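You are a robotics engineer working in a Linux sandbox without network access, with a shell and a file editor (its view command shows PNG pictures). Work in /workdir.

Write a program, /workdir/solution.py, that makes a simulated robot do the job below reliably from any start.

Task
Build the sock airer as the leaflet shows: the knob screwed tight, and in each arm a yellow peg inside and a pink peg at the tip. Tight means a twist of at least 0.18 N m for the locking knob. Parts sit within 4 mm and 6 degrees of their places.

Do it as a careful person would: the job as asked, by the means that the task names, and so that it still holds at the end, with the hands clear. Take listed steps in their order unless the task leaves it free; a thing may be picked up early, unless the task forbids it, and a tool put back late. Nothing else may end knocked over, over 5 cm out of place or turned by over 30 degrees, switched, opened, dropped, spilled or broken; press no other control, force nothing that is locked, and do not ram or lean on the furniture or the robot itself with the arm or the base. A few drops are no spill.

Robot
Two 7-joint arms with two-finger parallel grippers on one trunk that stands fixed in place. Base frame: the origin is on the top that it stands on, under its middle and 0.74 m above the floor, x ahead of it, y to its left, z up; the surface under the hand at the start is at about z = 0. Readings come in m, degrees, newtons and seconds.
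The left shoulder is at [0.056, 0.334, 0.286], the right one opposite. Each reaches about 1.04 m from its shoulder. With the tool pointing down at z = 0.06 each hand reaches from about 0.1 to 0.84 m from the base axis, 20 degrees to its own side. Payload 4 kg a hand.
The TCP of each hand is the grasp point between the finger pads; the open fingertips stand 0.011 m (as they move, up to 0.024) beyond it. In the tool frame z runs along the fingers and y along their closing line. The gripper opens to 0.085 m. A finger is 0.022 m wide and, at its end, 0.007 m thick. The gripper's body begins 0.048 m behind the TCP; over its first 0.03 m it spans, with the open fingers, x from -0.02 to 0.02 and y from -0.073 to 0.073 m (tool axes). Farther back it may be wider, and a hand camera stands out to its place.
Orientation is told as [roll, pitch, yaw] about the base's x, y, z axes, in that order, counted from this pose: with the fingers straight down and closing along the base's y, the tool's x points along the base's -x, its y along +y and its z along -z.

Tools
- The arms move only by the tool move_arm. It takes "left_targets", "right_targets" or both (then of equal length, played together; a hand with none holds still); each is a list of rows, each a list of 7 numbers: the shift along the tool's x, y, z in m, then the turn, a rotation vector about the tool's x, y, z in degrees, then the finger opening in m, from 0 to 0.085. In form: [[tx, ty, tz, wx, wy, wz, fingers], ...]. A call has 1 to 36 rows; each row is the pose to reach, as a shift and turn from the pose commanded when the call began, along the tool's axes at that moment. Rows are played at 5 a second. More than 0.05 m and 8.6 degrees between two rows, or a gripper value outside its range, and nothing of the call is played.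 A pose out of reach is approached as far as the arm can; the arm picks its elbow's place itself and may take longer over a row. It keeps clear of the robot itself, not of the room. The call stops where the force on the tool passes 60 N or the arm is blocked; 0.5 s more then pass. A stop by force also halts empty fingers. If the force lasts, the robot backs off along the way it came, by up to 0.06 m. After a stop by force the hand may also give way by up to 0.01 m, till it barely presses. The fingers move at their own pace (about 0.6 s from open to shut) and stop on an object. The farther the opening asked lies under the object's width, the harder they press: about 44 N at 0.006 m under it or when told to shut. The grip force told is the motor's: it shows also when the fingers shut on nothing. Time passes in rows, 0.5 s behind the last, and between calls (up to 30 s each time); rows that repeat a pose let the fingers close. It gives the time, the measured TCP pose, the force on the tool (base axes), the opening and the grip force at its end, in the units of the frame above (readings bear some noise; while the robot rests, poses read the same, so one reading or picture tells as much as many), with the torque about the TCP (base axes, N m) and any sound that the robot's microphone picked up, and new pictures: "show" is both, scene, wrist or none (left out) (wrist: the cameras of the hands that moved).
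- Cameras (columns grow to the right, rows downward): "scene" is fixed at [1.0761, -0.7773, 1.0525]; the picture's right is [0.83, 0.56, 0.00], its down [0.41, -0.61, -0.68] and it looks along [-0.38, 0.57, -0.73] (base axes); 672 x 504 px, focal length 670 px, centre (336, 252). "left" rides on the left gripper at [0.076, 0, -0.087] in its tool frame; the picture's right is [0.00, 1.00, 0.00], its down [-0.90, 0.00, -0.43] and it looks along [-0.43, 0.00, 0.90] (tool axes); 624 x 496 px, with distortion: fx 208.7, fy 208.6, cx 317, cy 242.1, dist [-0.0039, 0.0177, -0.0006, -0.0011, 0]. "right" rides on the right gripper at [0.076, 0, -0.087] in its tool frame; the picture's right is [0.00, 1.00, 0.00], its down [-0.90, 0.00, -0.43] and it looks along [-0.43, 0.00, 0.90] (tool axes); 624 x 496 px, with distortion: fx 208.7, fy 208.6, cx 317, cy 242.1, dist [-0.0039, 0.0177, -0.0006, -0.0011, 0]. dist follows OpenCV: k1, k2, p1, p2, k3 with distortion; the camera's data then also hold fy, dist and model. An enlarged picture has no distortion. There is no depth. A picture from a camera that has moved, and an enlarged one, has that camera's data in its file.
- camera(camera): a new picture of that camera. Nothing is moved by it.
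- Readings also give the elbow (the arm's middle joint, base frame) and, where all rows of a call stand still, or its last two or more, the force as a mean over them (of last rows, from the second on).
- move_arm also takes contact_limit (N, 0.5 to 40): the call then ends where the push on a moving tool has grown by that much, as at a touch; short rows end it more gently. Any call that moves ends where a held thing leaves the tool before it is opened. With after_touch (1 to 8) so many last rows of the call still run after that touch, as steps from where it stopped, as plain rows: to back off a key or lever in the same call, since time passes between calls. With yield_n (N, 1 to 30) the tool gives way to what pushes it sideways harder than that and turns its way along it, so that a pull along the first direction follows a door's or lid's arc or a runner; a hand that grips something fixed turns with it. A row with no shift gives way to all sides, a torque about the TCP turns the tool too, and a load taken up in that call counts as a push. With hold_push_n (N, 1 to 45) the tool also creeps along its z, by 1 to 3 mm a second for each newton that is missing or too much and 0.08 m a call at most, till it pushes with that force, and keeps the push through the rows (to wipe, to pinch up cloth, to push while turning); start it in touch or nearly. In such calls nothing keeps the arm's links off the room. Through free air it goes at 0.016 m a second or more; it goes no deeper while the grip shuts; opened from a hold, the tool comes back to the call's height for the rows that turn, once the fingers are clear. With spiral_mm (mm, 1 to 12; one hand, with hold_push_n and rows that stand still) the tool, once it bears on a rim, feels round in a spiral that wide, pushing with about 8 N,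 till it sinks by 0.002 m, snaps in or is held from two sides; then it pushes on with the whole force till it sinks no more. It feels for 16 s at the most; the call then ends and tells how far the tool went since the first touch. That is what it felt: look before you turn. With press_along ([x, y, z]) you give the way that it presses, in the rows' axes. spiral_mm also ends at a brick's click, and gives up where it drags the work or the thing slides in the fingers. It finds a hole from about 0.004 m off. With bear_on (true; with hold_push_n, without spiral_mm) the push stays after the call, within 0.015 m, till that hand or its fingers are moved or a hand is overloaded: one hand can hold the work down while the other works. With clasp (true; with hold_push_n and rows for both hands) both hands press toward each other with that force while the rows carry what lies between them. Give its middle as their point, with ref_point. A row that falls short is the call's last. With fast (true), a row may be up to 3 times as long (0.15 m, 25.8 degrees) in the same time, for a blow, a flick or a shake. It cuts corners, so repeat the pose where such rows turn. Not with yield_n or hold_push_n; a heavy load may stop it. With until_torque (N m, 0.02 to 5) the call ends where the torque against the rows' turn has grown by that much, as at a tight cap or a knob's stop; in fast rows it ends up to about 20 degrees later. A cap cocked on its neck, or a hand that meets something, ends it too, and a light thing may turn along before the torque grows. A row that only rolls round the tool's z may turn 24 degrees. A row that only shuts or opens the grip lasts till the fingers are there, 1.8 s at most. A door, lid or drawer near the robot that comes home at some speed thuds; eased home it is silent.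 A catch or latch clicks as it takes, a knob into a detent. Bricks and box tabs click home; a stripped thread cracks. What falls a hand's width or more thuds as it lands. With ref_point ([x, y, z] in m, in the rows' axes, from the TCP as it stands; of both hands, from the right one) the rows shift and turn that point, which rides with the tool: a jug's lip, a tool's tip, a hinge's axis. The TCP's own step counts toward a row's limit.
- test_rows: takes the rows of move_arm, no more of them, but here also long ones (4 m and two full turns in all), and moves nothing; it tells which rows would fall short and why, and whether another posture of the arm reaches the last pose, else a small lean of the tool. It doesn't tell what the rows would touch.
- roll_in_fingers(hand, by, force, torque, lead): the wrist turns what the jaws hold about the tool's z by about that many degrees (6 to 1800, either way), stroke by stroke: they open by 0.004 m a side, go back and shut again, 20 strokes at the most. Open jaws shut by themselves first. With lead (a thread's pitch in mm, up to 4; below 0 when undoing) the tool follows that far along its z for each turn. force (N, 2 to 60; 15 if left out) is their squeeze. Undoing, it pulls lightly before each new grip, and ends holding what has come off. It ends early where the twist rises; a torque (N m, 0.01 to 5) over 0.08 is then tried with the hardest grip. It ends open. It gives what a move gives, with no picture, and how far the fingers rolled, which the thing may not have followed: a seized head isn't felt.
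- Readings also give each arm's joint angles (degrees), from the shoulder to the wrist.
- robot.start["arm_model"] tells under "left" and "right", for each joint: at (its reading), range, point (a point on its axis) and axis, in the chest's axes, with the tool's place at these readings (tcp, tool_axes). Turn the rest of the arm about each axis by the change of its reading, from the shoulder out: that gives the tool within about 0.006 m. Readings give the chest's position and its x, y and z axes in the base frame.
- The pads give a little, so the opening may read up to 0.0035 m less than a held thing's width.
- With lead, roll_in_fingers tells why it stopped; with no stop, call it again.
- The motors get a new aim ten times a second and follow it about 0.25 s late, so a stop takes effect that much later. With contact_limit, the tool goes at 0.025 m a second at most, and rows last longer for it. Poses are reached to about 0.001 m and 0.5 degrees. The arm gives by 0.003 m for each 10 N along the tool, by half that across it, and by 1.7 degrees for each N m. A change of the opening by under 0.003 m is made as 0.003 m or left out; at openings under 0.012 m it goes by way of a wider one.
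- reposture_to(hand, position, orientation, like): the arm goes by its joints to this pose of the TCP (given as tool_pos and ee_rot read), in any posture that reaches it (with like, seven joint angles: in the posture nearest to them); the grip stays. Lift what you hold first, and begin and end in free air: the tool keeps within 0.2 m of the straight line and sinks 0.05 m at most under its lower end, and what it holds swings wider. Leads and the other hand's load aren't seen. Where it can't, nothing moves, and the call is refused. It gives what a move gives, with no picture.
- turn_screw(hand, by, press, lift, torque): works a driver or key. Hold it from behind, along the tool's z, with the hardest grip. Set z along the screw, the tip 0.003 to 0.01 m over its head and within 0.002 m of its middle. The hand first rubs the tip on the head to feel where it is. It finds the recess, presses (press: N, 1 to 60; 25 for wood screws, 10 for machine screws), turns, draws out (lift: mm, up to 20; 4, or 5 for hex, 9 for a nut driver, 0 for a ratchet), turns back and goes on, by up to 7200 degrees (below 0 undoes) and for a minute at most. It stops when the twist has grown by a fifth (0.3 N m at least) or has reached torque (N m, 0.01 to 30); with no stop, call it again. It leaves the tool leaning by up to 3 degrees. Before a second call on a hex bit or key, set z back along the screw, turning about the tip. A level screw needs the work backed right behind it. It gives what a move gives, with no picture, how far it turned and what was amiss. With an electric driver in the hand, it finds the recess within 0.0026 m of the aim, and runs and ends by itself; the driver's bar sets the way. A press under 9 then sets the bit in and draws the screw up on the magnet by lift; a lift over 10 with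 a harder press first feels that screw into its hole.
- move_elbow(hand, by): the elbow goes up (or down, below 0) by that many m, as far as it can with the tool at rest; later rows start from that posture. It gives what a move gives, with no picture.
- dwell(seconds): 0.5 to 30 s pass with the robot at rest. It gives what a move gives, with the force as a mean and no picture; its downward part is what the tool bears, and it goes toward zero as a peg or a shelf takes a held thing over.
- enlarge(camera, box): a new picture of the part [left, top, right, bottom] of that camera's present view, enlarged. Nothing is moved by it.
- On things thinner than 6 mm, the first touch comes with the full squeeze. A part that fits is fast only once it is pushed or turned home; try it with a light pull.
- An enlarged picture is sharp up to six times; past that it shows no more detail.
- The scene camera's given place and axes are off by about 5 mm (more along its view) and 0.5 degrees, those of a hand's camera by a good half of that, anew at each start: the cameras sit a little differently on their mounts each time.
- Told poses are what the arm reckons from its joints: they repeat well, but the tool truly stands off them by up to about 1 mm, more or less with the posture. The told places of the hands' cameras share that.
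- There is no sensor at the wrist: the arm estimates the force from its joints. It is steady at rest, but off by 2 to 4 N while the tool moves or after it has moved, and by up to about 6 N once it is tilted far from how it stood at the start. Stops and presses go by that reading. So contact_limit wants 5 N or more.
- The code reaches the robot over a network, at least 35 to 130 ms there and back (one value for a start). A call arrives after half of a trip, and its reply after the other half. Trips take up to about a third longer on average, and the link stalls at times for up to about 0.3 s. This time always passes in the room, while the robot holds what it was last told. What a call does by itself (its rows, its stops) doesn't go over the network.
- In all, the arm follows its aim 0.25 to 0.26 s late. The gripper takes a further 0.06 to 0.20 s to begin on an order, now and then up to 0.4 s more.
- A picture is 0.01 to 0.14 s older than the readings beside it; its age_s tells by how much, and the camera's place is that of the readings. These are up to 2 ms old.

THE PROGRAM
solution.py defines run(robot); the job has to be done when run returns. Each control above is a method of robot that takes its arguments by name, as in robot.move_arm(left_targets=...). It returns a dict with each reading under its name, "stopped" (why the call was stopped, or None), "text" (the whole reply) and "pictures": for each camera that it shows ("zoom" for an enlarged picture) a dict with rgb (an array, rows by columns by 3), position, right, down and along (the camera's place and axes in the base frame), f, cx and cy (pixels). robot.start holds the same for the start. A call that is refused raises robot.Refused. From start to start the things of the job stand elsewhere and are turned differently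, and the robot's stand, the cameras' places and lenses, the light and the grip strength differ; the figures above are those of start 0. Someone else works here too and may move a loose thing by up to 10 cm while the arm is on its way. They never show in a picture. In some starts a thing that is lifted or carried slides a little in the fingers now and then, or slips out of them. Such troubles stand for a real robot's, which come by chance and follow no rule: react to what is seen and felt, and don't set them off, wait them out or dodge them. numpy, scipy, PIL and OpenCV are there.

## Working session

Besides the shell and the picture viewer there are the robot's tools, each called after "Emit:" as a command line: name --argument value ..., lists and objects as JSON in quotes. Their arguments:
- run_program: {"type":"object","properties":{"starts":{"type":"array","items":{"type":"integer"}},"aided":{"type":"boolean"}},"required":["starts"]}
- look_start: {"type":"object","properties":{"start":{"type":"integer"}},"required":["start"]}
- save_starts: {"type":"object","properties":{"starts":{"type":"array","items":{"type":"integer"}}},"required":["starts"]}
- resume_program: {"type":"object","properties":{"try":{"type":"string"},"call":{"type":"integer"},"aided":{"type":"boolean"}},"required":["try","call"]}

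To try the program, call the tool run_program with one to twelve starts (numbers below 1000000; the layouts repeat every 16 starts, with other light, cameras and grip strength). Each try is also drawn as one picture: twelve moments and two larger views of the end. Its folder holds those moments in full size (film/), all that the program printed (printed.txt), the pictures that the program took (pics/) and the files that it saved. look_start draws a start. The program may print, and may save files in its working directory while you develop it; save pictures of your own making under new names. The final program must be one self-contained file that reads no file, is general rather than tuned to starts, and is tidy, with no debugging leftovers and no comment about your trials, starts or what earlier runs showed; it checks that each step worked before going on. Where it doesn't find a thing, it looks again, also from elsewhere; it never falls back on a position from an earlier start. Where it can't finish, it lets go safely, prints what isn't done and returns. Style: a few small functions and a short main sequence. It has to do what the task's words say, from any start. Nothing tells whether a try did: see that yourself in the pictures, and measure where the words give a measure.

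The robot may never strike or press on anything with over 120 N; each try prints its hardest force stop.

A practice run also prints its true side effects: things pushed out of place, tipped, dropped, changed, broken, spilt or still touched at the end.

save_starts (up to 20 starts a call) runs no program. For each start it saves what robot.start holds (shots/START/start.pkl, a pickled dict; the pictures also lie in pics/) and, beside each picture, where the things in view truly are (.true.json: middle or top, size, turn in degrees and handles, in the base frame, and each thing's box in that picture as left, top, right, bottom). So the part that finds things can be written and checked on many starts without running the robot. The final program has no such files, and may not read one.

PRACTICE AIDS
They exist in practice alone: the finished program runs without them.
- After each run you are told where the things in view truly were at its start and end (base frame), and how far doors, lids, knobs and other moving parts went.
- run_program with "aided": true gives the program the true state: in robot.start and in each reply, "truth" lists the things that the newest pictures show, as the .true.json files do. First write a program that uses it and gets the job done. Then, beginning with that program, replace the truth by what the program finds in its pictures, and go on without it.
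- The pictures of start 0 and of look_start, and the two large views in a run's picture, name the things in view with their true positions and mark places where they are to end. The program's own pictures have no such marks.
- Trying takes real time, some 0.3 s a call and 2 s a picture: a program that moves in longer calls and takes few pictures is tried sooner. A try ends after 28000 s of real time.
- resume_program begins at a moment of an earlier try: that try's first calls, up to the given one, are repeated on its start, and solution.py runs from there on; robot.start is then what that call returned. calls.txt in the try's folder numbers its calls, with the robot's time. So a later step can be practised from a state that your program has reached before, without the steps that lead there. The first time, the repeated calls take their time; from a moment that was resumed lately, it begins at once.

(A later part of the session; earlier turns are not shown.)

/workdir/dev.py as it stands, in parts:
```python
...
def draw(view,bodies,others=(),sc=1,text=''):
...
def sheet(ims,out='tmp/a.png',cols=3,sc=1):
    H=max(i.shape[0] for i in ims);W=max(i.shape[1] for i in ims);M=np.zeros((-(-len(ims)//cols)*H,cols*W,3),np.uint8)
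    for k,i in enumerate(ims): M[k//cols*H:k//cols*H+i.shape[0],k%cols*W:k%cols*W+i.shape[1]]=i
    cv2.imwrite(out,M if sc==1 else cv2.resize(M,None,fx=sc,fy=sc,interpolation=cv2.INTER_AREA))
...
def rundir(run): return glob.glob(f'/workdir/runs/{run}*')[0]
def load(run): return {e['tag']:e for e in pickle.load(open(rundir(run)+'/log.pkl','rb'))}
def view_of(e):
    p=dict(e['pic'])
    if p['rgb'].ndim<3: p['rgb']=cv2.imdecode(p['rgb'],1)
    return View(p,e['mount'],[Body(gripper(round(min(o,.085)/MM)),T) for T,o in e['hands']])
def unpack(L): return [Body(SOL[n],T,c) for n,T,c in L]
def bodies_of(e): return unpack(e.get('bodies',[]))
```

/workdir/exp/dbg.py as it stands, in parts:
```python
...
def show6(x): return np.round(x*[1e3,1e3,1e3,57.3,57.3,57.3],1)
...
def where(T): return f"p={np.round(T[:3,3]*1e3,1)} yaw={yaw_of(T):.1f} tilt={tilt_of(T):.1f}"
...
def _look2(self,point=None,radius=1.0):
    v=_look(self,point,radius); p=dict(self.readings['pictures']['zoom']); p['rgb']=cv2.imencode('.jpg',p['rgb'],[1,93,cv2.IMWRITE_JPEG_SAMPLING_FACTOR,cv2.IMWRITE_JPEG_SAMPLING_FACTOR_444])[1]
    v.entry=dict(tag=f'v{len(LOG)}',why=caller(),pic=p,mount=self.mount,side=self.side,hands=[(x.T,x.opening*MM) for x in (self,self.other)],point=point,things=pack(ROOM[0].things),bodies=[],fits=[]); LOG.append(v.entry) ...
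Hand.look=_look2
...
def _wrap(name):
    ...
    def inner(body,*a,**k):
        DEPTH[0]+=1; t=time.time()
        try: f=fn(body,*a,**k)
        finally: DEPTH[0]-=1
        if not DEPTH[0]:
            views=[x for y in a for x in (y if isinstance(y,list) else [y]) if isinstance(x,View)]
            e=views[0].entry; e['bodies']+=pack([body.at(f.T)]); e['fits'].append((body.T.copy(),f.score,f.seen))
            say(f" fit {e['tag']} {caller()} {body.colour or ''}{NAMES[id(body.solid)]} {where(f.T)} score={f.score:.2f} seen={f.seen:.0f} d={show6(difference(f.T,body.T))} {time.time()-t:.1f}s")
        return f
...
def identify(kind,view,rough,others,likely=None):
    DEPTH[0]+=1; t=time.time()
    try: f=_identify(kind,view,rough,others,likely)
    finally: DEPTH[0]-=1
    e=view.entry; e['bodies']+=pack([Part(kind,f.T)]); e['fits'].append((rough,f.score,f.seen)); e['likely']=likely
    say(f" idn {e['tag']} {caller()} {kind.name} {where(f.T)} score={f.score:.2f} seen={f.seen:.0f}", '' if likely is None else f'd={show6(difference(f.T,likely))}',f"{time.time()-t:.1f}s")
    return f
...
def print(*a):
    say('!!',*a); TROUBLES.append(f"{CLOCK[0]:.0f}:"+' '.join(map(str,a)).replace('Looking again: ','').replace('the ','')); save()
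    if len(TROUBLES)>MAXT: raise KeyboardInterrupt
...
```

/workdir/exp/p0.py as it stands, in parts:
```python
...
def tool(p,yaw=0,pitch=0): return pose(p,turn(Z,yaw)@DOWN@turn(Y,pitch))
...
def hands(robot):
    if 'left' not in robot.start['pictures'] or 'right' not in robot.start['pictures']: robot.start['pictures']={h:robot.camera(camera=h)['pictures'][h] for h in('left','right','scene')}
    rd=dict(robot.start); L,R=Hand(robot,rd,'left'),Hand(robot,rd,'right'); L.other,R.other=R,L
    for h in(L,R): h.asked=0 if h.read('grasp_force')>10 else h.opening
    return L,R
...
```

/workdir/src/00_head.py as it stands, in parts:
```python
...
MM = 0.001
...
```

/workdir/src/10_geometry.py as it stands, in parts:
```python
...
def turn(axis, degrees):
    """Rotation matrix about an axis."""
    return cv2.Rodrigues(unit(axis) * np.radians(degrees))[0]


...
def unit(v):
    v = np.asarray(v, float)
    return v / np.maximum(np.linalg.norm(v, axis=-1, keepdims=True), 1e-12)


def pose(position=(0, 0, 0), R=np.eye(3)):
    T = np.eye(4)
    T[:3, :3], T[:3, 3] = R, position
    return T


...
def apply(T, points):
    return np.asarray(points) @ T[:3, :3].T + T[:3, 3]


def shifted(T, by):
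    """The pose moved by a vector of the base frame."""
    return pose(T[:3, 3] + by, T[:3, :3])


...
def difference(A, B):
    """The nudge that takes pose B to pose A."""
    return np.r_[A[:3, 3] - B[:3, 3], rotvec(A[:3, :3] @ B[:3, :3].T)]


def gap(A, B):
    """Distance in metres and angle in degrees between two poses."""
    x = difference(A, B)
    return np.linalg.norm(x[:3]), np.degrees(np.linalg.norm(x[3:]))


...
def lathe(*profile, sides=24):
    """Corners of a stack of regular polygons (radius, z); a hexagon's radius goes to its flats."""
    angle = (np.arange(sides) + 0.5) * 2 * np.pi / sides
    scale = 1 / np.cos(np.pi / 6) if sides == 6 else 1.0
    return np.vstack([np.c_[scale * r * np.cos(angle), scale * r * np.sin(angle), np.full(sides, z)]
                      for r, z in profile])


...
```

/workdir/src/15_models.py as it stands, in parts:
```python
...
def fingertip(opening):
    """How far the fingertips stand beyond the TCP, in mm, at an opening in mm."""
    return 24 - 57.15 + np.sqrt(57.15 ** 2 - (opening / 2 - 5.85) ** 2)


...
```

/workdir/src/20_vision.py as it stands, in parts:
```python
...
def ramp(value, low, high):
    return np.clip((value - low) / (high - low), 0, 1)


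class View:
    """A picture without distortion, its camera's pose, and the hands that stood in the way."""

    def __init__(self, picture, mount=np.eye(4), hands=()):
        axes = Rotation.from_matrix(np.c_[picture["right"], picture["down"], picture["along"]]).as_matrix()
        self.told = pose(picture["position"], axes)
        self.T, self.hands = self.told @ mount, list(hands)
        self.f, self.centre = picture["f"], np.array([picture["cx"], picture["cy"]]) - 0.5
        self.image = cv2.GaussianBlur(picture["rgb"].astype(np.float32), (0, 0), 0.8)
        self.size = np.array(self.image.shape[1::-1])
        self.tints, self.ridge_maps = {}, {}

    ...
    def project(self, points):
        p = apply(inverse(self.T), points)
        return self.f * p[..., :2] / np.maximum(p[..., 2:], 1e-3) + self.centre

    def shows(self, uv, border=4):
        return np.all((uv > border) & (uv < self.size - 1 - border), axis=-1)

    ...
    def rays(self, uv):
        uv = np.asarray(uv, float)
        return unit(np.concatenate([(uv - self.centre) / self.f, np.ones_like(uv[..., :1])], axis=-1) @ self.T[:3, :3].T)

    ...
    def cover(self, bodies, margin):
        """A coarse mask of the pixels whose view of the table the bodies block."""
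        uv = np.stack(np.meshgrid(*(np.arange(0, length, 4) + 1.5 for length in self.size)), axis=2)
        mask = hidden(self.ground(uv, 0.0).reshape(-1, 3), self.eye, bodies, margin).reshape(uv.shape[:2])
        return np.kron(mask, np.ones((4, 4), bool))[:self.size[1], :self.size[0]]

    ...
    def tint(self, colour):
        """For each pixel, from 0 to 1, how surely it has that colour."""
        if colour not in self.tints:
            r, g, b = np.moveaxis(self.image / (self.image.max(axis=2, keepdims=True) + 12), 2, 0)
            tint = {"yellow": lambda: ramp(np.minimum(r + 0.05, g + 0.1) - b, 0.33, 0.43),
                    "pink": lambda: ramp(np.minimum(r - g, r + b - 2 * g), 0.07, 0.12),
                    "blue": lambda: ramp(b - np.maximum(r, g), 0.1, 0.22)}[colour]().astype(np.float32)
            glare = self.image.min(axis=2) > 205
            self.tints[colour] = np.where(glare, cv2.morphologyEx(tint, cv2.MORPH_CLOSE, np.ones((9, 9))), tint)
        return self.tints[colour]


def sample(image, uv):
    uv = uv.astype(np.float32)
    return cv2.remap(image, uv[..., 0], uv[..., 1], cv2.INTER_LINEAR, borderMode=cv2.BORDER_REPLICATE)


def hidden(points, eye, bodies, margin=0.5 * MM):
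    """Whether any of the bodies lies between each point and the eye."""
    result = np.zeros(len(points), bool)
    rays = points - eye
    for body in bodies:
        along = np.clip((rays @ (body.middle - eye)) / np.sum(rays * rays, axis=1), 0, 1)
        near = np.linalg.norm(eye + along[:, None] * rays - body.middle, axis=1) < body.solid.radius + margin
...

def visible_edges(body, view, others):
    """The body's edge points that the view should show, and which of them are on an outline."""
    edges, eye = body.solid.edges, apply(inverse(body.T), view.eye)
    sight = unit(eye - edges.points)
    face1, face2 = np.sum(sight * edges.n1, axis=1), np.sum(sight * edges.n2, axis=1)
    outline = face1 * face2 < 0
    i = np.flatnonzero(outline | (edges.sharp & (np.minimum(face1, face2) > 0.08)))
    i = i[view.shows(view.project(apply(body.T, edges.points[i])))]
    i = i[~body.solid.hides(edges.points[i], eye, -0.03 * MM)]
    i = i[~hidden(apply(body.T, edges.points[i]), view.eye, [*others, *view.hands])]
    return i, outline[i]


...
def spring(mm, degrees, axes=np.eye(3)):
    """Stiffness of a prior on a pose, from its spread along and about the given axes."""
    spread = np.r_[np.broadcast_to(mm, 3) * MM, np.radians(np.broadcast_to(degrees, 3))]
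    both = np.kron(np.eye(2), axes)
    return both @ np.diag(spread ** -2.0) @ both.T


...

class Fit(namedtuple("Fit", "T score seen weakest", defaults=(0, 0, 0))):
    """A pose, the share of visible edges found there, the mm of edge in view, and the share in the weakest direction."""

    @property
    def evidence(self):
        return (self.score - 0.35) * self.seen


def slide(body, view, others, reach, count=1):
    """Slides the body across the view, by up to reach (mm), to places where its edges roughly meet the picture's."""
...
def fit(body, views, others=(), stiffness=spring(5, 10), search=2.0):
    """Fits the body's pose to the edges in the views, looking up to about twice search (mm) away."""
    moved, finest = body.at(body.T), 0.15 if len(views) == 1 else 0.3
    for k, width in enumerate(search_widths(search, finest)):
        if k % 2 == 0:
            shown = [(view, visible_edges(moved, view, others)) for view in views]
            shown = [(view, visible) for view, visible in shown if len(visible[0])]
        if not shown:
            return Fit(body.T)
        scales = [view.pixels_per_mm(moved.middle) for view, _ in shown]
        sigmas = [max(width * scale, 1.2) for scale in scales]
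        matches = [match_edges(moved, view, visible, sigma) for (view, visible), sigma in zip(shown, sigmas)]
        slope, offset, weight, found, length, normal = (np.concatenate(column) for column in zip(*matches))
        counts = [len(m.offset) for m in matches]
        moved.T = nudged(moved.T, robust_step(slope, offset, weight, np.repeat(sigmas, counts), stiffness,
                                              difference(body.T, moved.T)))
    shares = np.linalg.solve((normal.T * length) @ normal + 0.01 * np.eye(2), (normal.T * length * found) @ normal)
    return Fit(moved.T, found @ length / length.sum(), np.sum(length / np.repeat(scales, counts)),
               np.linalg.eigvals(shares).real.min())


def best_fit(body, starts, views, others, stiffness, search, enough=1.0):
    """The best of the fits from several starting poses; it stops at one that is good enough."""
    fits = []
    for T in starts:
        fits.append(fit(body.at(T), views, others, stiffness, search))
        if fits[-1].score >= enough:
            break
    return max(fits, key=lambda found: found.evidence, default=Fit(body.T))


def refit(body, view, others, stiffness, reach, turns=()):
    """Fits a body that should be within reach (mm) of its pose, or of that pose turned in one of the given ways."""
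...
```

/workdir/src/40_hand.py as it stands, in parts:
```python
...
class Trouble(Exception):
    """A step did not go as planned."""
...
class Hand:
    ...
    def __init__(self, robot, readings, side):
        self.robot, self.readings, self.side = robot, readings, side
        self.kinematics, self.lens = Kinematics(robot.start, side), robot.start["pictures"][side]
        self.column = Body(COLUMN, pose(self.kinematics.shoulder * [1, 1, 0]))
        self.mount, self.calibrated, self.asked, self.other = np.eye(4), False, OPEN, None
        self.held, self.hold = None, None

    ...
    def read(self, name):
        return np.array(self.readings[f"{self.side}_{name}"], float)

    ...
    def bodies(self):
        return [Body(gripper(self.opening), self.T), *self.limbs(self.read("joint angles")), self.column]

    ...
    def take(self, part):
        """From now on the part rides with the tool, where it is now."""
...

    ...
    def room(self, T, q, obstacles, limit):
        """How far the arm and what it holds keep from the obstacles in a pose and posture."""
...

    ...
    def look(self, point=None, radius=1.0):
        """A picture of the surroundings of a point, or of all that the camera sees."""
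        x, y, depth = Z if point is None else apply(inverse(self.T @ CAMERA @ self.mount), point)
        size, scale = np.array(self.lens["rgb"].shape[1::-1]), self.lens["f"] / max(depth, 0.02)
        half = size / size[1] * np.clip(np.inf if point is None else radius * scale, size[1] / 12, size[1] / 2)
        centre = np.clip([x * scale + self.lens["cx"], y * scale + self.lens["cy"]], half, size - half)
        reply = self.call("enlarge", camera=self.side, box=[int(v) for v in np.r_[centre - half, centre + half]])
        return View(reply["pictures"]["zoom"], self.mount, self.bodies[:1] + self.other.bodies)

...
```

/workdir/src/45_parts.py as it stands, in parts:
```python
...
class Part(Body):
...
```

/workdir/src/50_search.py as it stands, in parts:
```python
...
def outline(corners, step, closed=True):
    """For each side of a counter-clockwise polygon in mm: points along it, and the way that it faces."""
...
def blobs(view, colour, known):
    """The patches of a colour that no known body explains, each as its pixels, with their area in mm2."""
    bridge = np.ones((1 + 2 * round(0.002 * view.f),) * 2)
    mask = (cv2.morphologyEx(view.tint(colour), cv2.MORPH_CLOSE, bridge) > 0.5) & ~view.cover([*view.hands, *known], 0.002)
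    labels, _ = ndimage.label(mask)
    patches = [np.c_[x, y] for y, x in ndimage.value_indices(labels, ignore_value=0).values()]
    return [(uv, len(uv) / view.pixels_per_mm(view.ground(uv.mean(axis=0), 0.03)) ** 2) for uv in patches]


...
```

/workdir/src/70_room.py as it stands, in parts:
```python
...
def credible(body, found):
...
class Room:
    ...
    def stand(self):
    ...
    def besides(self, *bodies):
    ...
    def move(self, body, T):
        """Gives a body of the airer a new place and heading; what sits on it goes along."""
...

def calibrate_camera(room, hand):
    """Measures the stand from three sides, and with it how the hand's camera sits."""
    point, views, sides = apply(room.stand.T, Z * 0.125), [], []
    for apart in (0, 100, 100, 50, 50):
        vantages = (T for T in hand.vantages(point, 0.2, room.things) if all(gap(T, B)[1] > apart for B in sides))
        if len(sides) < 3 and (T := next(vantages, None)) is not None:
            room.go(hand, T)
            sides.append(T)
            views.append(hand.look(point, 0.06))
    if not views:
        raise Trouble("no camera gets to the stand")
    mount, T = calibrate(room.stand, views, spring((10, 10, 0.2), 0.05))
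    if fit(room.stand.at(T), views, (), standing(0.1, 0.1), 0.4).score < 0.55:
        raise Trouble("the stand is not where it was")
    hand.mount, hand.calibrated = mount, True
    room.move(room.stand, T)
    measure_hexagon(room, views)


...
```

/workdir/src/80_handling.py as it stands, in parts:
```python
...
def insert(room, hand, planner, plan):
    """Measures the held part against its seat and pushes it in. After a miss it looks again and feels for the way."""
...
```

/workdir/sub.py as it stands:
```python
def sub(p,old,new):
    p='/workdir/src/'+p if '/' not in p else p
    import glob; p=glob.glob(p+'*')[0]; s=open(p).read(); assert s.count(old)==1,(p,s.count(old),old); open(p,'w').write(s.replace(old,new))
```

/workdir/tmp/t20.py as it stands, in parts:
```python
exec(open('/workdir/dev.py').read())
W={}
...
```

View /workdir/tmp/a.png

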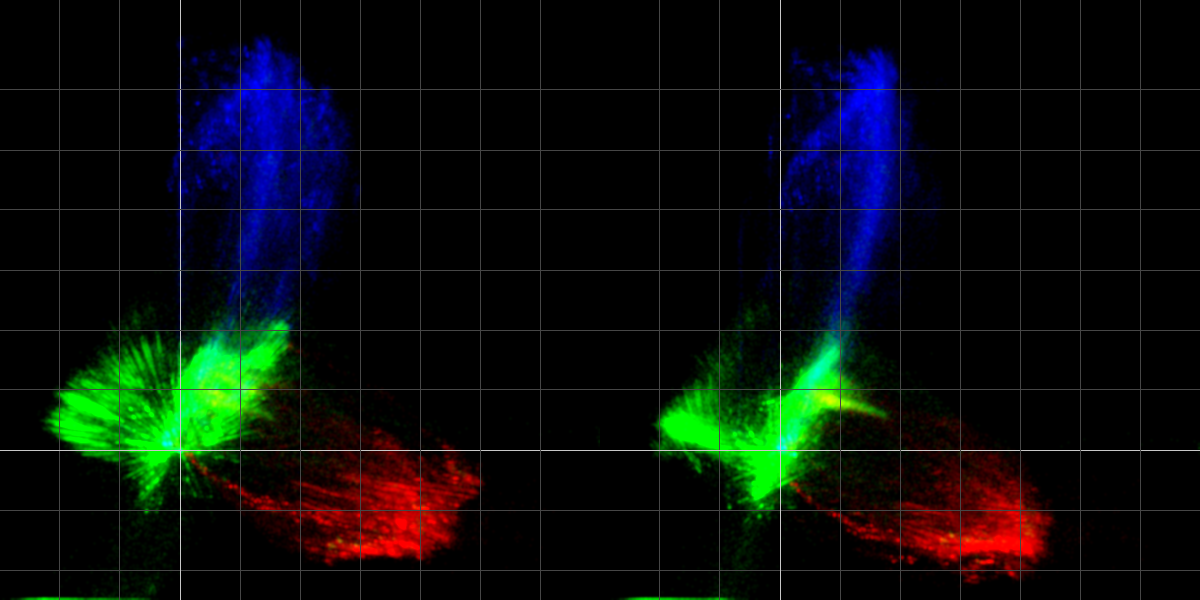

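```bash
cd /workdir && cp -r src tmp/src_017 && cat > tmp/ed1.py <<'E'
import sys; sys.path.insert(0,'/workdir')
from sub import sub
sub('20','''    """A picture without distortion, its camera's pose, and the hands that stood in the way."""

    def __init__(self, picture, mount=np.eye(4), hands=()):''','''    """A picture without distortion or colour cast, its camera's pose, and the hands that stood in the way."""

    def __init__(self, picture, mount, white, hands):''')
sub('20','''cv2.GaussianBlur(picture["rgb"].astype(np.float32), (0, 0), 0.8)''','''cv2.GaussianBlur(np.minimum(picture["rgb"] / white, 255 / white.max()).astype(np.float32), (0, 0), 0.8)''')
sub('20','''self.tints, self.ridge_maps = {}, {}''','''self.tints, self.patch_lists, self.ridge_maps = {}, {}, {}''')
sub('20','''ramp(np.minimum(r + 0.05, g + 0.1) - b, 0.33, 0.43)''','''ramp(np.minimum(g, 2 * r - g) - b, 0.16, 0.23)''')
sub('20','''ramp(np.minimum(r - g, r + b - 2 * g), 0.07, 0.12)''','''ramp(np.minimum(2 * (r - g), r + b - 2 * g), 0.11, 0.17)''')
sub('20','''        return self.tints[colour]

''','''        return self.tints[colour]

    def mask(self, colour):
        """The pixels of a colour, with thin lines across it closed."""
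        return cv2.morphologyEx(self.tint(colour), cv2.MORPH_CLOSE, np.ones((1 + 2 * round(0.002 * self.f),) * 2)) > 0.5

    def patches(self, colour):
        """Far points along the rays of some pixels of a colour, and for each the number of its patch."""
        if colour not in self.patch_lists:
            labels = ndimage.label(self.mask(colour))[0][::5, ::5]
            self.patch_lists[colour] = self.eye + self.rays(5 * np.argwhere(labels)[:, ::-1]), labels[labels > 0]
        return self.patch_lists[colour]

''')
sub('20','''def visible_edges(''','''def coverage(body, view, others):
    """The share that a body explains of the patches of its colour that it touches, apart from others of that colour."""
    points, numbers = view.patches(body.colour)
    inside = hidden(points, view.eye, [body], 0.8 * MM)
    rest = points[np.isin(numbers, numbers[inside]) & ~inside]
    stray = ~hidden(rest, view.eye, [other for other in others if other.colour == body.colour], 2 * MM)
    return inside.sum() / max(inside.sum() + stray.sum(), 1)


def visible_edges(''')
sub('20','''class Fit(namedtuple("Fit", "T score seen weakest", defaults=(0, 0, 0))):
    """A pose, the share of visible edges found there, the mm of edge in view, and the share in the weakest direction."""

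    @property
    def evidence(self):
        return (self.score - 0.35) * self.seen
''','''class Fit(namedtuple("Fit", "T score seen weakest covered", defaults=(0, 0, 0, 1))):
    """A pose and what speaks for it.

    Score is the share of the visible edges found there, and weakest that share in the worst direction.
    Seen is the length of edge in view, in mm. Covered is the share of the colour there that is explained.
    """

    @property
    def evidence(self):
        return (self.score * self.covered ** 2 - 0.35) * self.seen
''')
sub('20','''               np.linalg.eigvals(shares).real.min())''','''               np.linalg.eigvals(shares).real.min(), coverage(moved, views[0], others) if body.colour else 1)''')
sub('20','''        if fits[-1].score >= enough:''','''        if min(fits[-1].score, fits[-1].covered) >= enough:''')
sub('40','''        self.mount, self.calibrated, self.asked, self.other = np.eye(4), False, OPEN, None
        self.held, self.hold = None, None''','''        self.mount, self.white, self.calibrated = np.eye(4), np.ones(3), False
        self.asked, self.held, self.hold, self.other = OPEN, None, None, None''')
sub('40','self.mount, self.bodies[:1]','self.mount, self.white, self.bodies[:1]')
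sub('50','''    bridge = np.ones((1 + 2 * round(0.002 * view.f),) * 2)
    mask = (cv2.morphologyEx(view.tint(colour), cv2.MORPH_CLOSE, bridge) > 0.5) & ~view.cover([*view.hands, *known], 0.002)
    labels, _ = ndimage.label(mask)
''','''    labels, _ = ndimage.label(view.mask(colour) & ~view.cover(known, 0.002))
''')
sub('70','''def calibrate_camera(room, hand):
    """Measures the stand from three sides, and with it how the hand's camera sits."""''','''def white_of(stand, views):
    """The colour that the stand's white foot has in the views, of brightness one."""
    points = apply(stand.T, lathe((35, 14), (50, 13), (65, 11)) * MM)
    colours = np.vstack([sample(view.image, view.project(points)[None])[0][
        view.shows(view.project(points)) & ~hidden(points, view.eye, view.hands, 0.005)] for view in views])
    colours = colours[(colours.max(axis=1) < 245) & (np.ptp(colours, axis=1) < 0.25 * colours.max(axis=1))]
    return np.median(colours / colours.mean(axis=1, keepdims=True), axis=0) if len(colours) > 10 else np.ones(3)


def calibrate_camera(room, hand):
    """Measures the stand from three sides, and with it how the hand's camera sits and how it tints."""''')
sub('70','''    hand.mount, hand.calibrated = mount, True
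    room.move(room.stand, T)
''','''    room.move(room.stand, T)
    hand.mount, hand.white, hand.calibrated = mount, white_of(room.stand, views), True
''')
E
python3 tmp/ed1.py && python3 - <<'E'
s=open('/workdir/dev.py').read()
s=s.replace("def load(run): return {e['tag']:e for e in pickle.load(open(rundir(run)+'/log.pkl','rb'))}","""WH=pickle.load(open('/workdir/tmp/white.pkl','rb'))
def load(run):
    L={e['tag']:e for e in pickle.load(open(rundir(run)+'/log.pkl','rb'))}
    for e in L.values(): e.setdefault('white',WH.get((rundir(run).split('/')[-1],e.get('side')),np.ones(3)))
    return L""").replace("View(p,e['mount'],[","View(p,e['mount'],e['white'],[")
open('/workdir/dev.py','w').write(s)
s=open('/workdir/exp/dbg.py').read()
s=s.replace("mount=self.mount,side","mount=self.mount,white=self.white,side").replace("seen={f.seen:.0f} d=","seen={f.seen:.0f} cov={f.covered:.2f} d=").replace('seen={f.seen:.0f}", ','seen={f.seen:.0f} cov={f.covered:.2f}", ')
open('/workdir/exp/dbg.py','w').write(s)
E
cat > tmp/t21.py <<'E'
exec(open('/workdir/dev.py').read())
for run in sys.argv[1:]:
    for t,e in load(run).items():
        if not e.get('why','').startswith('measure_held') or not e['fits']: continue
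        b=bodies_of(e)[0]
        if not b.colour: continue
        T0=e['fits'][0][0]; v=view_of(e); oth=[o for o in unpack(e['things']) if not(o.solid is b.solid and gap(o.T,T0)[0]<.002)]
        R=e['hands'][0][0][:3,:3]
        f=refit(b.at(T0),v,oth,spring((2,1.5,2),(1.5,3,1.5),R),4); x=difference(f.T,T0); x=np.r_[x[:3]@R,x[3:]@R]
        ang=np.degrees(np.arccos(unit(apply(T0,-Z*.03)-v.eye)@-T0[:3,2]))
        print(run[-2:],t,e['why'][13:17],b.colour[0],f"old {e['fits'][0][1]:.2f} new {f.score:.2f} seen {f.seen:.0f} cov {f.covered:.2f} a{ang:.0f}",show6(x).round(1))
E
python3 tmp/t21.py 017_start48 017_start50 | cut -c1-110
```

```text
48 v38 deli b old 0.84 new 0.84 seen 597 cov 0.95 a27 [-0.1 -0.4  0.2 -0.   0.  -0.1]
48 v39 inse b old 0.84 new 0.84 seen 601 cov 0.95 a27 [-0.1  0.1  4.  -0.  -0.1 -0. ]
48 v41 inse b old 0.83 new 0.83 seen 573 cov 0.95 a26 [-0.   0.1  0.   0.  -0.  -0. ]
48 v147 deli b old 0.79 new 0.79 seen 248 cov 0.99 a26 [-0.4 -1.   0.1  0.1 -0.   0. ]
48 v148 inse b old 0.85 new 0.85 seen 246 cov 0.96 a27 [ 0.5  1.2 -0.1 -0.   0.   0.2]
48 v150 inse b old 0.84 new 0.84 seen 250 cov 0.95 a27 [ 0.3 -0.1  0.2 -0.2  0.1  0.2]
48 v155 deli y old 0.25 new 0.85 seen 73 cov 1.00 a16 [ 0.1 -0.   0.1  0.1 -0.   0. ]
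48 v162 deli y old 0.52 new 0.73 seen 83 cov 1.00 a16 [ 0.1  1.   0.4 -0.1 -0.1 -0. ]
48 v163 inse y old 0.51 new 0.82 seen 73 cov 1.00 a14 [-0.  -1.1 -1.  -0.7  1.1 -0.2]
48 v165 inse y old 0.51 new 0.69 seen 34 cov 0.99 a16 [-1.   0.6 -0.3 -0.2  0.1  0.4]
48 v186 deli y old 0.54 new 0.62 seen 74 cov 0.98 a27 [ 0.1 -0.6 -0.4 -0.2  0.1  0.2]
48 v187 inse y old 0.75 new 0.79 seen 72 cov 1.00 a27 [-0.2  0.8 -0.1  0.9 -0.1 -0. ]
48 v189 inse y old 0.89 new 0.89 seen 35 cov 1.00 a26 [0.2 0.3 0.3 0.5 0.  0.1]
48 v193 deli y old 0.80 new 0.76 seen 75 cov 0.98 a27 [-0.3  1.2  0.6  0.9 -0.   0.2]
48 v194 inse y old 0.70 new 0.70 seen 74 cov 1.00 a27 [ 0.  -1.7 -1.  -1.1 -0.6  0.8]
48 v196 inse y old 0.87 new 0.84 seen 37 cov 1.00 a27 [ 0.4  0.1  0.5 -0.   0.1 -0.1]
48 v220 deli y old 0.69 new 0.61 seen 76 cov 0.98 a27 [-0.4 -1.1 -0.  -0.2 -0.1 -0.3]
48 v221 inse y old 0.78 new 0.81 seen 54 cov 1.00 a27 [ 0.7  1.1 -0.4  0.6  0.1 -0.2]
48 v223 inse y old 0.60 new 0.93 seen 14 cov 1.00 a27 [ 0.1 -0.5  0.2 -0.   0.  -0. ]
48 v227 deli y old 0.68 new 0.78 seen 54 cov 0.82 a27 [-0.3 -0.   0.4 -0.  -0.2 -0. ]
48 v228 inse y old 0.64 new 0.64 seen 72 cov 0.97 a26 [-0.4  0.3 -0.5 -0.  -2.  -0.6]
48 v230 inse y old 0.67 new 0.95 seen 14 cov 0.99 a25 [-0.4 -0.6 -0.2 -0.2  0.1  0.1]
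48 v266 deli y old 0.91 new 0.91 seen 99 cov 0.97 a41 [-0.2  0.  -0.2 -0.9  0.   0.2]
48 v267 inse y old 0.75 new 0.75 seen 111 cov 0.91 a41 [ 0.5 -1.   0.5 -0.2 -0.  -0. ]
48 v269 inse y old 0.81 new 0.81 seen 64 cov 0.88 a41 [-0.4  0.4 -0.2 -0.1  0.4 -0.3]
48 v293 deli p old 0.31 new 0.32 seen 74 cov 0.96 a27 [-0.1 -1.4 -0.3  0.2 -0.2  0. ]
48 v294 inse p old 0.47 new 0.49 seen 38 cov 0.79 a1 [-0.8  0.4 -0.6  0.3  0.5 -0.2]
48 v302 deli p old 0.81 new 0.83 seen 52 cov 1.00 a27 [ 0.8 -0.4  0.6  0.  -0.2 -0.1]
48 v303 inse p old 0.76 new 0.75 seen 74 cov 0.98 a27 [ 1.   1.4 -0.7  0.2 -0.1  0.3]
48 v305 inse p old 0.76 new 0.78 seen 26 cov 0.98 a27 [-0.3 -0.3  0.  -0.3  0.5  0.1]
50 v39 deli b old 0.78 new 0.80 seen 589 cov 0.97 a28 [-0.2  0.2  0.6 -0.  -0.  -0.1]
50 v40 inse b old 0.82 new 0.86 seen 574 cov 0.97 a27 [-0.4 -0.2 -0.2  0.  -0.  -0. ]
50 v42 inse b old 0.75 new 0.80 seen 565 cov 0.97 a28 [ 0.1  0.2 -0.4  0.1 -0.   0.1]
50 v121 deli b old 0.71 new 0.73 seen 265 cov 0.98 a16 [ 0.4  0.3  0.2 -0.1  0.  -0. ]
50 v122 inse b old 0.71 new 0.71 seen 263 cov 0.98 a16 [-0.4 -0.5 -0.  -0.  -0.1  0.2]
50 v124 inse b old 0.70 new 0.70 seen 265 cov 0.99 a16 [ 0.   0.3  0.1 -0.3 -0.6 -0.1]
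50 v133 deli y old 0.68 new 0.59 seen 77 cov 1.00 a28 [0.1 1.1 0.1 0.1 0.  0.4]
50 v134 inse y old 0.51 new 0.64 seen 78 cov 0.98 a28 [-1.4 -0.4  2.3 -0.2  0.3 -0.8]
50 v136 inse y old 0.57 new 0.69 seen 43 cov 0.98 a26 [-0.6 -0.2 -0.  -0.   0.6  0.2]
50 v140 deli y old 0.77 new 0.77 seen 44 cov 1.00 a15 [ 0.2  0.6 -0.1 -0.1  0.4 -0.1]
50 v141 inse y old 0.48 new 0.65 seen 43 cov 1.00 a15 [-0.5 -0.8  0.1  0.   0.  -0.1]
50 v143 inse y old 0.68 new 0.75 seen 35 cov 0.95 a11 [-0.   0.8 -0.1  0.2  0.  -0.3]
50 v145 inse y old 0.56 new 0.73 seen 31 cov 0.73 a11 [ 1.3 -0.1 -0.   0.2 -0.8  0.2]
50 v178 deli y old 0.62 new 0.76 seen 43 cov 0.99 a15 [-0.1  0.8  1.   2.3  0.4  0.3]
50 v179 inse y old 0.71 new 0.82 seen 43 cov 1.00 a15 [ 0.1 -0.5 -0.8  0.3  0.1 -0.2]
50 v181 inse y old 0.63 new 0.80 seen 30 cov 1.00 a16 [-0.1  0.5 -0.   0.4 -0.2 -0.1]
50 v185 deli y old 0.83 new 0.84 seen 54 cov 1.00 a28 [-0.1 -0.2 -0.  -0.1 -0.1  0.2]
50 v186 inse y old 0.71 new 0.73 seen 77 cov 1.00 a28 [ 1.1  0.7 -0.2  1.  -0.2 -0.2]
50 v188 inse y old 0.75 new 0.76 seen 38 cov 1.00 a27 [ 0.2 -0.3 -0.2  0.3  0.   0. ]
50 v192 deli y old 0.82 new 0.81 seen 54 cov 1.00 a28 [-0.1  0.5  0.2  0.  -0.2  0.2]
50 v193 inse y old 0.58 new 0.74 seen 52 cov 1.00 a28 [ 1.6 -0.6 -0.7 -0.  -2.6  0. ]
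50 v195 inse y old 0.58 new 0.79 seen 15 cov 1.00 a27 [-0.4  0.4 -0.9  0.   0.4  0.1]
50 v199 deli y old 0.70 new 0.70 seen 76 cov 0.96 a28 [-0.2 -0.8 -0.4 -1.  -0.8  1. ]
50 v200 inse y old 0.70 new 0.72 seen 76 cov 0.98 a28 [-0.2 -0.2 -0.2  0.1 -0.   0.3]
50 v202 inse y old 0.74 new 0.75 seen 49 cov 0.99 a28 [-0.8 -0.   0.8 -0.   0.5 -0.5]
50 v206 deli y old 0.80 new 0.75 seen 47 cov 1.00 a7 [ 0.4 -1.4 -0.  -0.7 -0.6  0.1]
50 v207 inse y old 0.80 new 0.87 seen 39 cov 1.00 a8 [-1.2  2.1  1.5 -0.5  4.9  0.5]
50 v209 inse y old 0.69 new 0.77 seen 34 cov 1.00 a4 [ 0.3 -0.1 -0.4 -0.1  0.6  0.1]
50 v248 deli p old 0.71 new 0.66 seen 76 cov 1.00 a28 [-0.   0.3  0.4  1.  -0.   0.2]
50 v249 inse p old 0.82 new 0.81 seen 53 cov 0.99 a29 [ 0.8 -0.7  0.2 -0.6 -0.  -0.1]
50 v251 inse p old 0.55 new 0.60 seen 37 cov 0.99 a28 [ 0.4  0.4 -0.5 -0.5 -0.4  2. ]
50 v268 deli p old 0.71 new 0.70 seen 77 cov 0.97 a28 [-0.1 -1.  -0.3 -1.1  0.1  1.1]
50 v269 inse p old 0.90 new 0.89 seen 54 cov 0.98 a28 [ 0.7  1.3 -0.9  0.5 -0.6 -0.4]
50 v271 inse p old 0.87 new 0.87 seen 54 cov 0.98 a28 [-0.1  0.1  0.  -0.2 -0.  -0. ]
50 v279 deli p old 0.72 new 0.66 seen 74 cov 1.00 a28 [-0.6  0.1  0.7  0.5  0.2  0.2]
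50 v280 inse p old 0.88 new 0.87 seen 55 cov 0.98 a28 [ 0.4 -0.2 -0.5  0.1  0.1 -0.1]
50 v282 inse p old 0.72 new 0.72 seen 78 cov 0.98 a28 [ 0.1  0.3  0.   0.5  0.  -0.1]
50 v299 deli p old 0.84 new 0.84 seen 54 cov 0.98 a28 [ 0.4 -0.4  0.3  0.4 -0.   0.3]
50 v300 inse p old 0.75 new 0.74 seen 78 cov 0.99 a28 [ 0.   1.2 -0.4  0.1 -0.2  1. ]
50 v302 inse p old 0.80 new 0.80 seen 70 cov 0.98 a28 [-0.2 -0.7 -0.3  0.2  0.2  0.3]
```

```bash
cd /workdir && cat > tmp/t22.py <<'E'
exec(open('/workdir/dev.py').read())
ims=[]
for a in sys.argv[1:]:
    run,t=a.split(':'); e=load(run)[t]; v=view_of(e); b=bodies_of(e)[0]; th=unpack(e['things'])
    im=draw(v,[x for x in th if x.colour==b.colour],th,1,a); ims.append(im)
    m=v.tint(b.colour); ims.append(np.dstack([m*255]*3).astype(np.uint8))
sheet(ims,'tmp/a.png',4,0.6)
E
python3 tmp/t22.py 017_start48:v227 017_start48:v293 017_start48:v294 017_start48:v267 017_start48:v269 017_start48:v186 017_start50:v133 017_start50:v251
```

```text
(no output)
```

View /workdir/tmp/a.png

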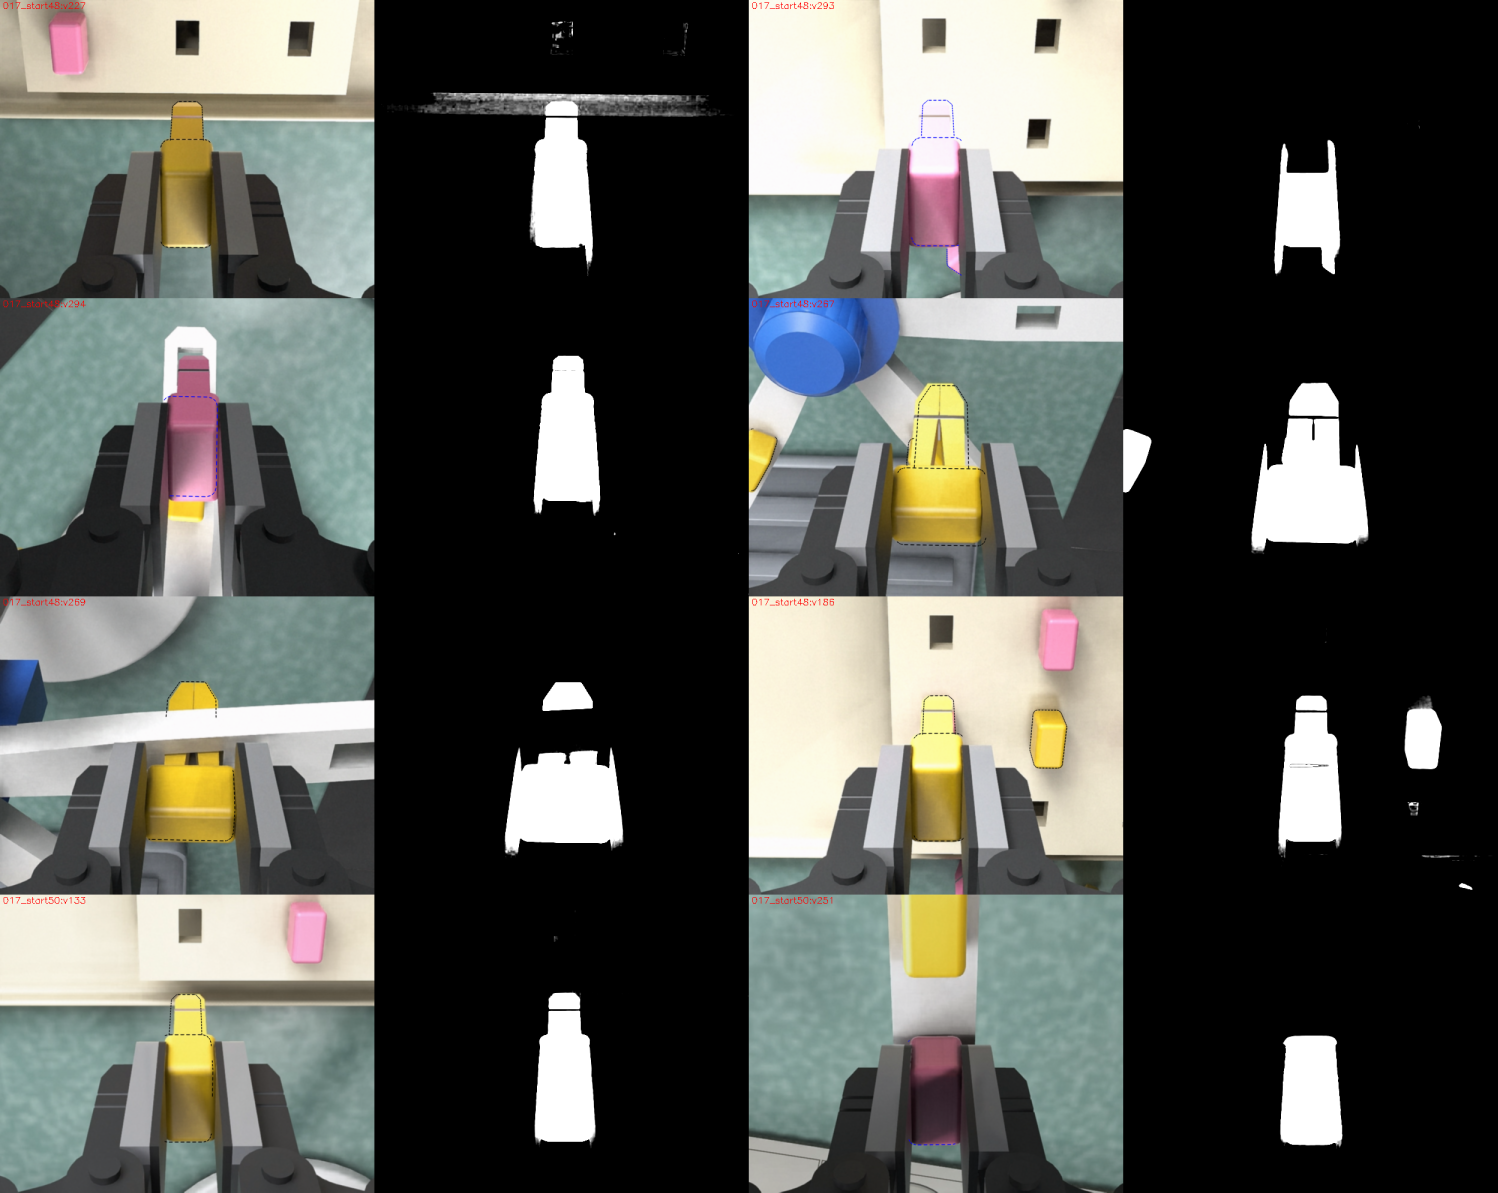

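```bash
cd /workdir && cat > tmp/ed2.py <<'E'
import sys; sys.path.insert(0,'/workdir')
from sub import sub
sub('10','''def nudged(''','''def swung(T, point, axis, degrees):
    """The pose turned about an axis through a point."""
    return pose(point, turn(axis, degrees)) @ shifted(T, -point)


def nudged(''')
sub('20','''        self.size = np.array(''','''        self.glare = (picture["rgb"].min(axis=2) > 222).astype(np.float32)
        self.size = np.array(''')
sub('20','''    def mask(self, colour):
        """The pixels of a colour, with thin lines across it closed."""
        return cv2.morphologyEx(self.tint(colour), cv2.MORPH_CLOSE, np.ones((1 + 2 * round(0.002 * self.f),) * 2)) > 0.5
''','''    def mask(self, colour):
        """The pixels that surely have a colour, with thin lines across it closed."""
        sure = cv2.blur(self.tint(colour), (2, 2))
        return cv2.morphologyEx(sure, cv2.MORPH_CLOSE, np.ones((1 + 2 * round(0.002 * self.f),) * 2)) > 0.75
''')
sub('20','''[other for other in others if other.colour == body.colour], 2 * MM)''','''[*view.hands, *(other for other in others if other.colour == body.colour)], 2 * MM)''')
sub('20','''that it touches, apart from others of that colour."""''','''that it touches, apart from its like and the hands."""''')
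sub('20','''    if body.colour:
        tint = sample(view.tint(body.colour), line)
        inner, outer = tint[:, :-4], tint[:, 4:]
        found = np.where(outline[:, None], np.maximum(found * (0.1 + 0.9 * inner) * (1 - 0.4 * outer), inner - outer),
                         found * (0.1 + 0.9 * np.maximum(inner, outer)))
''','''    if body.colour:
        tint, glare = sample(view.tint(body.colour), line), sample(view.glare, line)
        inner, outer, maybe = tint[:, :-4], tint[:, 4:], np.maximum(0.1 + 0.9 * tint, 0.6 * glare)
        found = np.where(outline[:, None], np.maximum(found * maybe[:, :-4] * (1 - 0.4 * outer), inner - outer),
                         found * np.maximum(maybe[:, :-4], maybe[:, 4:]))
        length *= 1 - 0.8 * glare[:, np.abs(steps) <= 4].min(axis=1)
''')
sub('20','''def refit(body, view, others, stiffness, reach, turns=()):
    """Fits a body that should be within reach (mm) of its pose, or of that pose turned in one of the given ways."""
    slid = [found for R in (np.eye(3), *turns) for found in
            slide(body.at(pose(body.middle, R @ body.T[:3, :3]) @ pose(-body.solid.middle)), view, others, reach, 3)]
    ray, starts = unit(body.middle - view.eye), []
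    give = stiffness[:3, :3] @ ray / (ray @ stiffness[:3, :3] @ ray)
    for found in sorted(slid, key=lambda found: -found.evidence)[:5]:
        starts.append(shifted(found.T, -ray * (give @ (apply(found.T, body.solid.middle) - body.middle))))
    return best_fit(body, [body.T, *starts], [view], others, stiffness, 1.5, 0.93)
''','''def refit(body, view, others, stiffness, reach, besides=()):
    """Fits a body that should be within reach (mm) of its pose, or of one of some other poses besides."""
    ray, slid = unit(body.middle - view.eye), []
    give = stiffness[:3, :3] @ ray / (ray @ stiffness[:3, :3] @ ray)
    for T in (body.T, *besides):
        for found in slide(body.at(T), view, others, reach, 3):
            start = shifted(found.T, -ray * (give @ (found.T[:3, 3] - T[:3, 3])))
            slid.append(found._replace(T=start, covered=coverage(body.at(start), view, others) ** 0.5))
    starts = [found.T for found in sorted(slid, key=lambda found: -found.evidence)[:5 + len(besides) // 8]]
    return best_fit(body, [body.T, *starts], [view], others, stiffness, 1.5, 0.93)
''')
sub('20','''    points, numbers = view.patches(body.colour)
''','''    if not body.colour:
        return 1.0
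    points, numbers = view.patches(body.colour)
''')
sub('20','coverage(moved, views[0], others) if body.colour else 1)','coverage(moved, views[0], others))')
sub('50','view.cover(known, 0.002))','view.cover([*view.hands, *known], 0.002))')
sub('70','''    part, R = hand.held, hand.T[:3, :3]
    view, others = (looking or hand).look(part.middle, part.solid.radius + 0.012), room.besides(part)
    found = refit(part, view, others, spring((2, 1.5, 2), (1.5, 3, 1.5), R), 4)
    if found.score < 0.7:
        turns = [turn(R[:, 1], angle) for angle in range(-42, 43, 6)] + [turn(part.T[:3, 0], angle) for angle in (-28, 28)]
        found = max(found, refit(part, view, others, spring((3, 1.5, 3), 3, R), 15, turns), key=lambda f: f.evidence - 3 * (f is not found))
    if not credible(part, found):
        raise Trouble(f"the {part.kind.name} is not seen well in the fingers")
    part.T = found.T
    hand.take(part)
''','''    part = hand.held
    view = (looking or hand).look(part.middle, part.solid.radius + 0.015)
    found = held_fit(part, hand.T, hand.opening, view, room.besides(part))
    seen = found.score > (0.45 if part.colour else 0.55) and found.covered > 0.8
    if seen:
        part.T = found.T
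        hand.take(part)
    return seen
''')
sub('70','''def measure_held(room, hand, looking=None):
    """Looks how the part sits in a hand's fingers, with that hand's camera or another's."""''','''def held_fit(part, tool, opening, view, others):
    """Fits a part in the fingers: as it was held or, where that fails to explain the view, slid and swung between the pads."""
    R, pads = tool[:3, :3], apply(tool, Z * (fingertip(opening) - 6) * MM)
    found = refit(part, view, others, spring((2, 1.5, 2), (1.5, 3, 1.5), R), 4)
    if found.score > (0.55 if part.colour else 0.7) and found.covered > 0.9:
        return found
    poses = [swung(part.T, pads, R[:, 1], way * angle) for way in (1, -1) for angle in range(6, 97, 6)]
    poses += [swung(part.T, part.middle, part.T[:3, 0], angle) for angle in (-28, 28) if part.kind is ARMS]
    moved = refit(part, view, others, spring((3, 1.5, 3), 3, R), 10, poses)
    return moved if moved.evidence > found.evidence + 4 else found


def measure_held(room, hand, looking=None):
    """Looks how the part sits in a hand's fingers, with that hand's camera or another's; tells whether it is seen there."""''')
sub('70','''            turns = [turn(Z, angle) for angle in (-6, -3, 3, 6) if seat.kind is ARMS]
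            found = refit(seat.part, view, room.besides(seat.part), spring((3, 3, 1), (1, 3, 3)), 9, turns)''','''            poses = [swung(seat.part.T, top, Z, angle) for angle in (-6, -3, 3, 6) if seat.kind is ARMS]
            found = refit(seat.part, view, room.besides(seat.part), spring((3, 3, 1), (1, 3, 3)), 6, poses)''')
E
python3 tmp/ed2.py && cat > tmp/t21.py <<'E'
exec(open('/workdir/dev.py').read())
KIND={(HUB,'blue'):HUBS,(ARM,None):ARMS,(KNOB,'blue'):KNOBS,(PEG,'yellow'):YELLOW_PEGS,(PEG,'pink'):PINK_PEGS}
for run in sys.argv[1:]:
    n=0; sc=[]
    for t,e in load(run).items():
        if not e.get('why','').startswith('measure_held') or not e['fits']: continue
        b=bodies_of(e)[0]
        T0=e['fits'][0][0]; v=view_of(e); oth=[o for o in unpack(e['things']) if not(o.solid is b.solid and gap(o.T,T0)[0]<.002)]
        H,op=min(e['hands'],key=lambda h:np.linalg.norm(h[0][:3,3]-b.middle)); R=H[:3,:3]; t0=time.time()
        f=held_fit(Part(KIND[b.solid,b.colour],T0),H,round(op/MM),v,oth); x=difference(f.T,T0); x=np.r_[x[:3]@R,x[3:]@R]
        sc.append(f.score)
        if f.score<.6 or f.covered<.93 or gap(f.T,T0)[0]>.003 or gap(f.T,T0)[1]>3: print(run[-2:],t,e['why'][13:17],KIND[b.solid,b.colour].name,f"old {e['fits'][-1][1]:.2f} new {f.score:.2f} seen {f.seen:.0f} cov {f.covered:.2f}",show6(x).round(1),f'{time.time()-t0:.1f}s')
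    print(run,len(sc),np.percentile(sc,[0,10,50]))
E
python3 tmp/t21.py 017_start48 017_start49 017_start50 017_start53 | cut -c1-130
```

```text
48 v39 inse hub old 0.84 new 0.84 seen 601 cov 1.00 [-0.1  0.1  4.  -0.  -0.1 -0. ] 0.2s
48 v142 inse arm old 0.77 new 0.78 seen 202 cov 1.00 [ 3.5 -0.1  2.1 -0.1 -1.  -0.1] 0.1s
48 v293 deli pink peg old 0.45 new 0.52 seen 46 cov 1.00 [-0.  -1.6 -0.4 -0.5 -0.3  0.4] 0.4s
48 v294 inse pink peg old 0.73 new 0.73 seen 50 cov 1.00 [ 3.4  1.2  2.8 -0.8 36.  -1.5] 0.4s
017_start48 51 [0.52 0.7  0.84]
49 v128 inse yellow peg old 0.59 new 0.65 seen 74 cov 1.00 [-1.8 -0.1  2.6 -0.1 -2.2  0.3] 0.1s
017_start49 63 [0.62 0.68 0.79]
50 v133 deli yellow peg old 0.63 new 0.59 seen 77 cov 1.00 [0.1 1.1 0.1 0.1 0.  0.4] 0.1s
50 v145 inse yellow peg old 0.48 new 0.82 seen 73 cov 1.00 [ 8.9 -0.6  2.5  1.7 64.2  0.9] 0.4s
50 v207 inse yellow peg old 0.80 new 0.87 seen 39 cov 1.00 [-1.2  2.1  1.5 -0.5  4.9  0.5] 0.1s
50 v251 inse pink peg old 0.65 new 0.60 seen 37 cov 1.00 [ 0.4  0.4 -0.5 -0.5 -0.4  2. ] 0.1s
017_start50 61 [0.59 0.7  0.8 ]
53 v121 inse yellow peg old 0.47 new 0.58 seen 37 cov 1.00 [-0.1 -0.4 -0.1 -0.1  0.1 -0.1] 0.1s
53 v135 deli yellow peg old 0.70 new 0.74 seen 77 cov 1.00 [ 0.4  0.1 -3.1 -1.2  0.8  0.5] 0.1s
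53 v154 inse pink peg old 0.51 new 0.56 seen 30 cov 1.00 [ 0.1  0.1  0.  -0.1  0.3  0.3] 0.1s
017_start53 48 [0.56 0.65 0.77]
```

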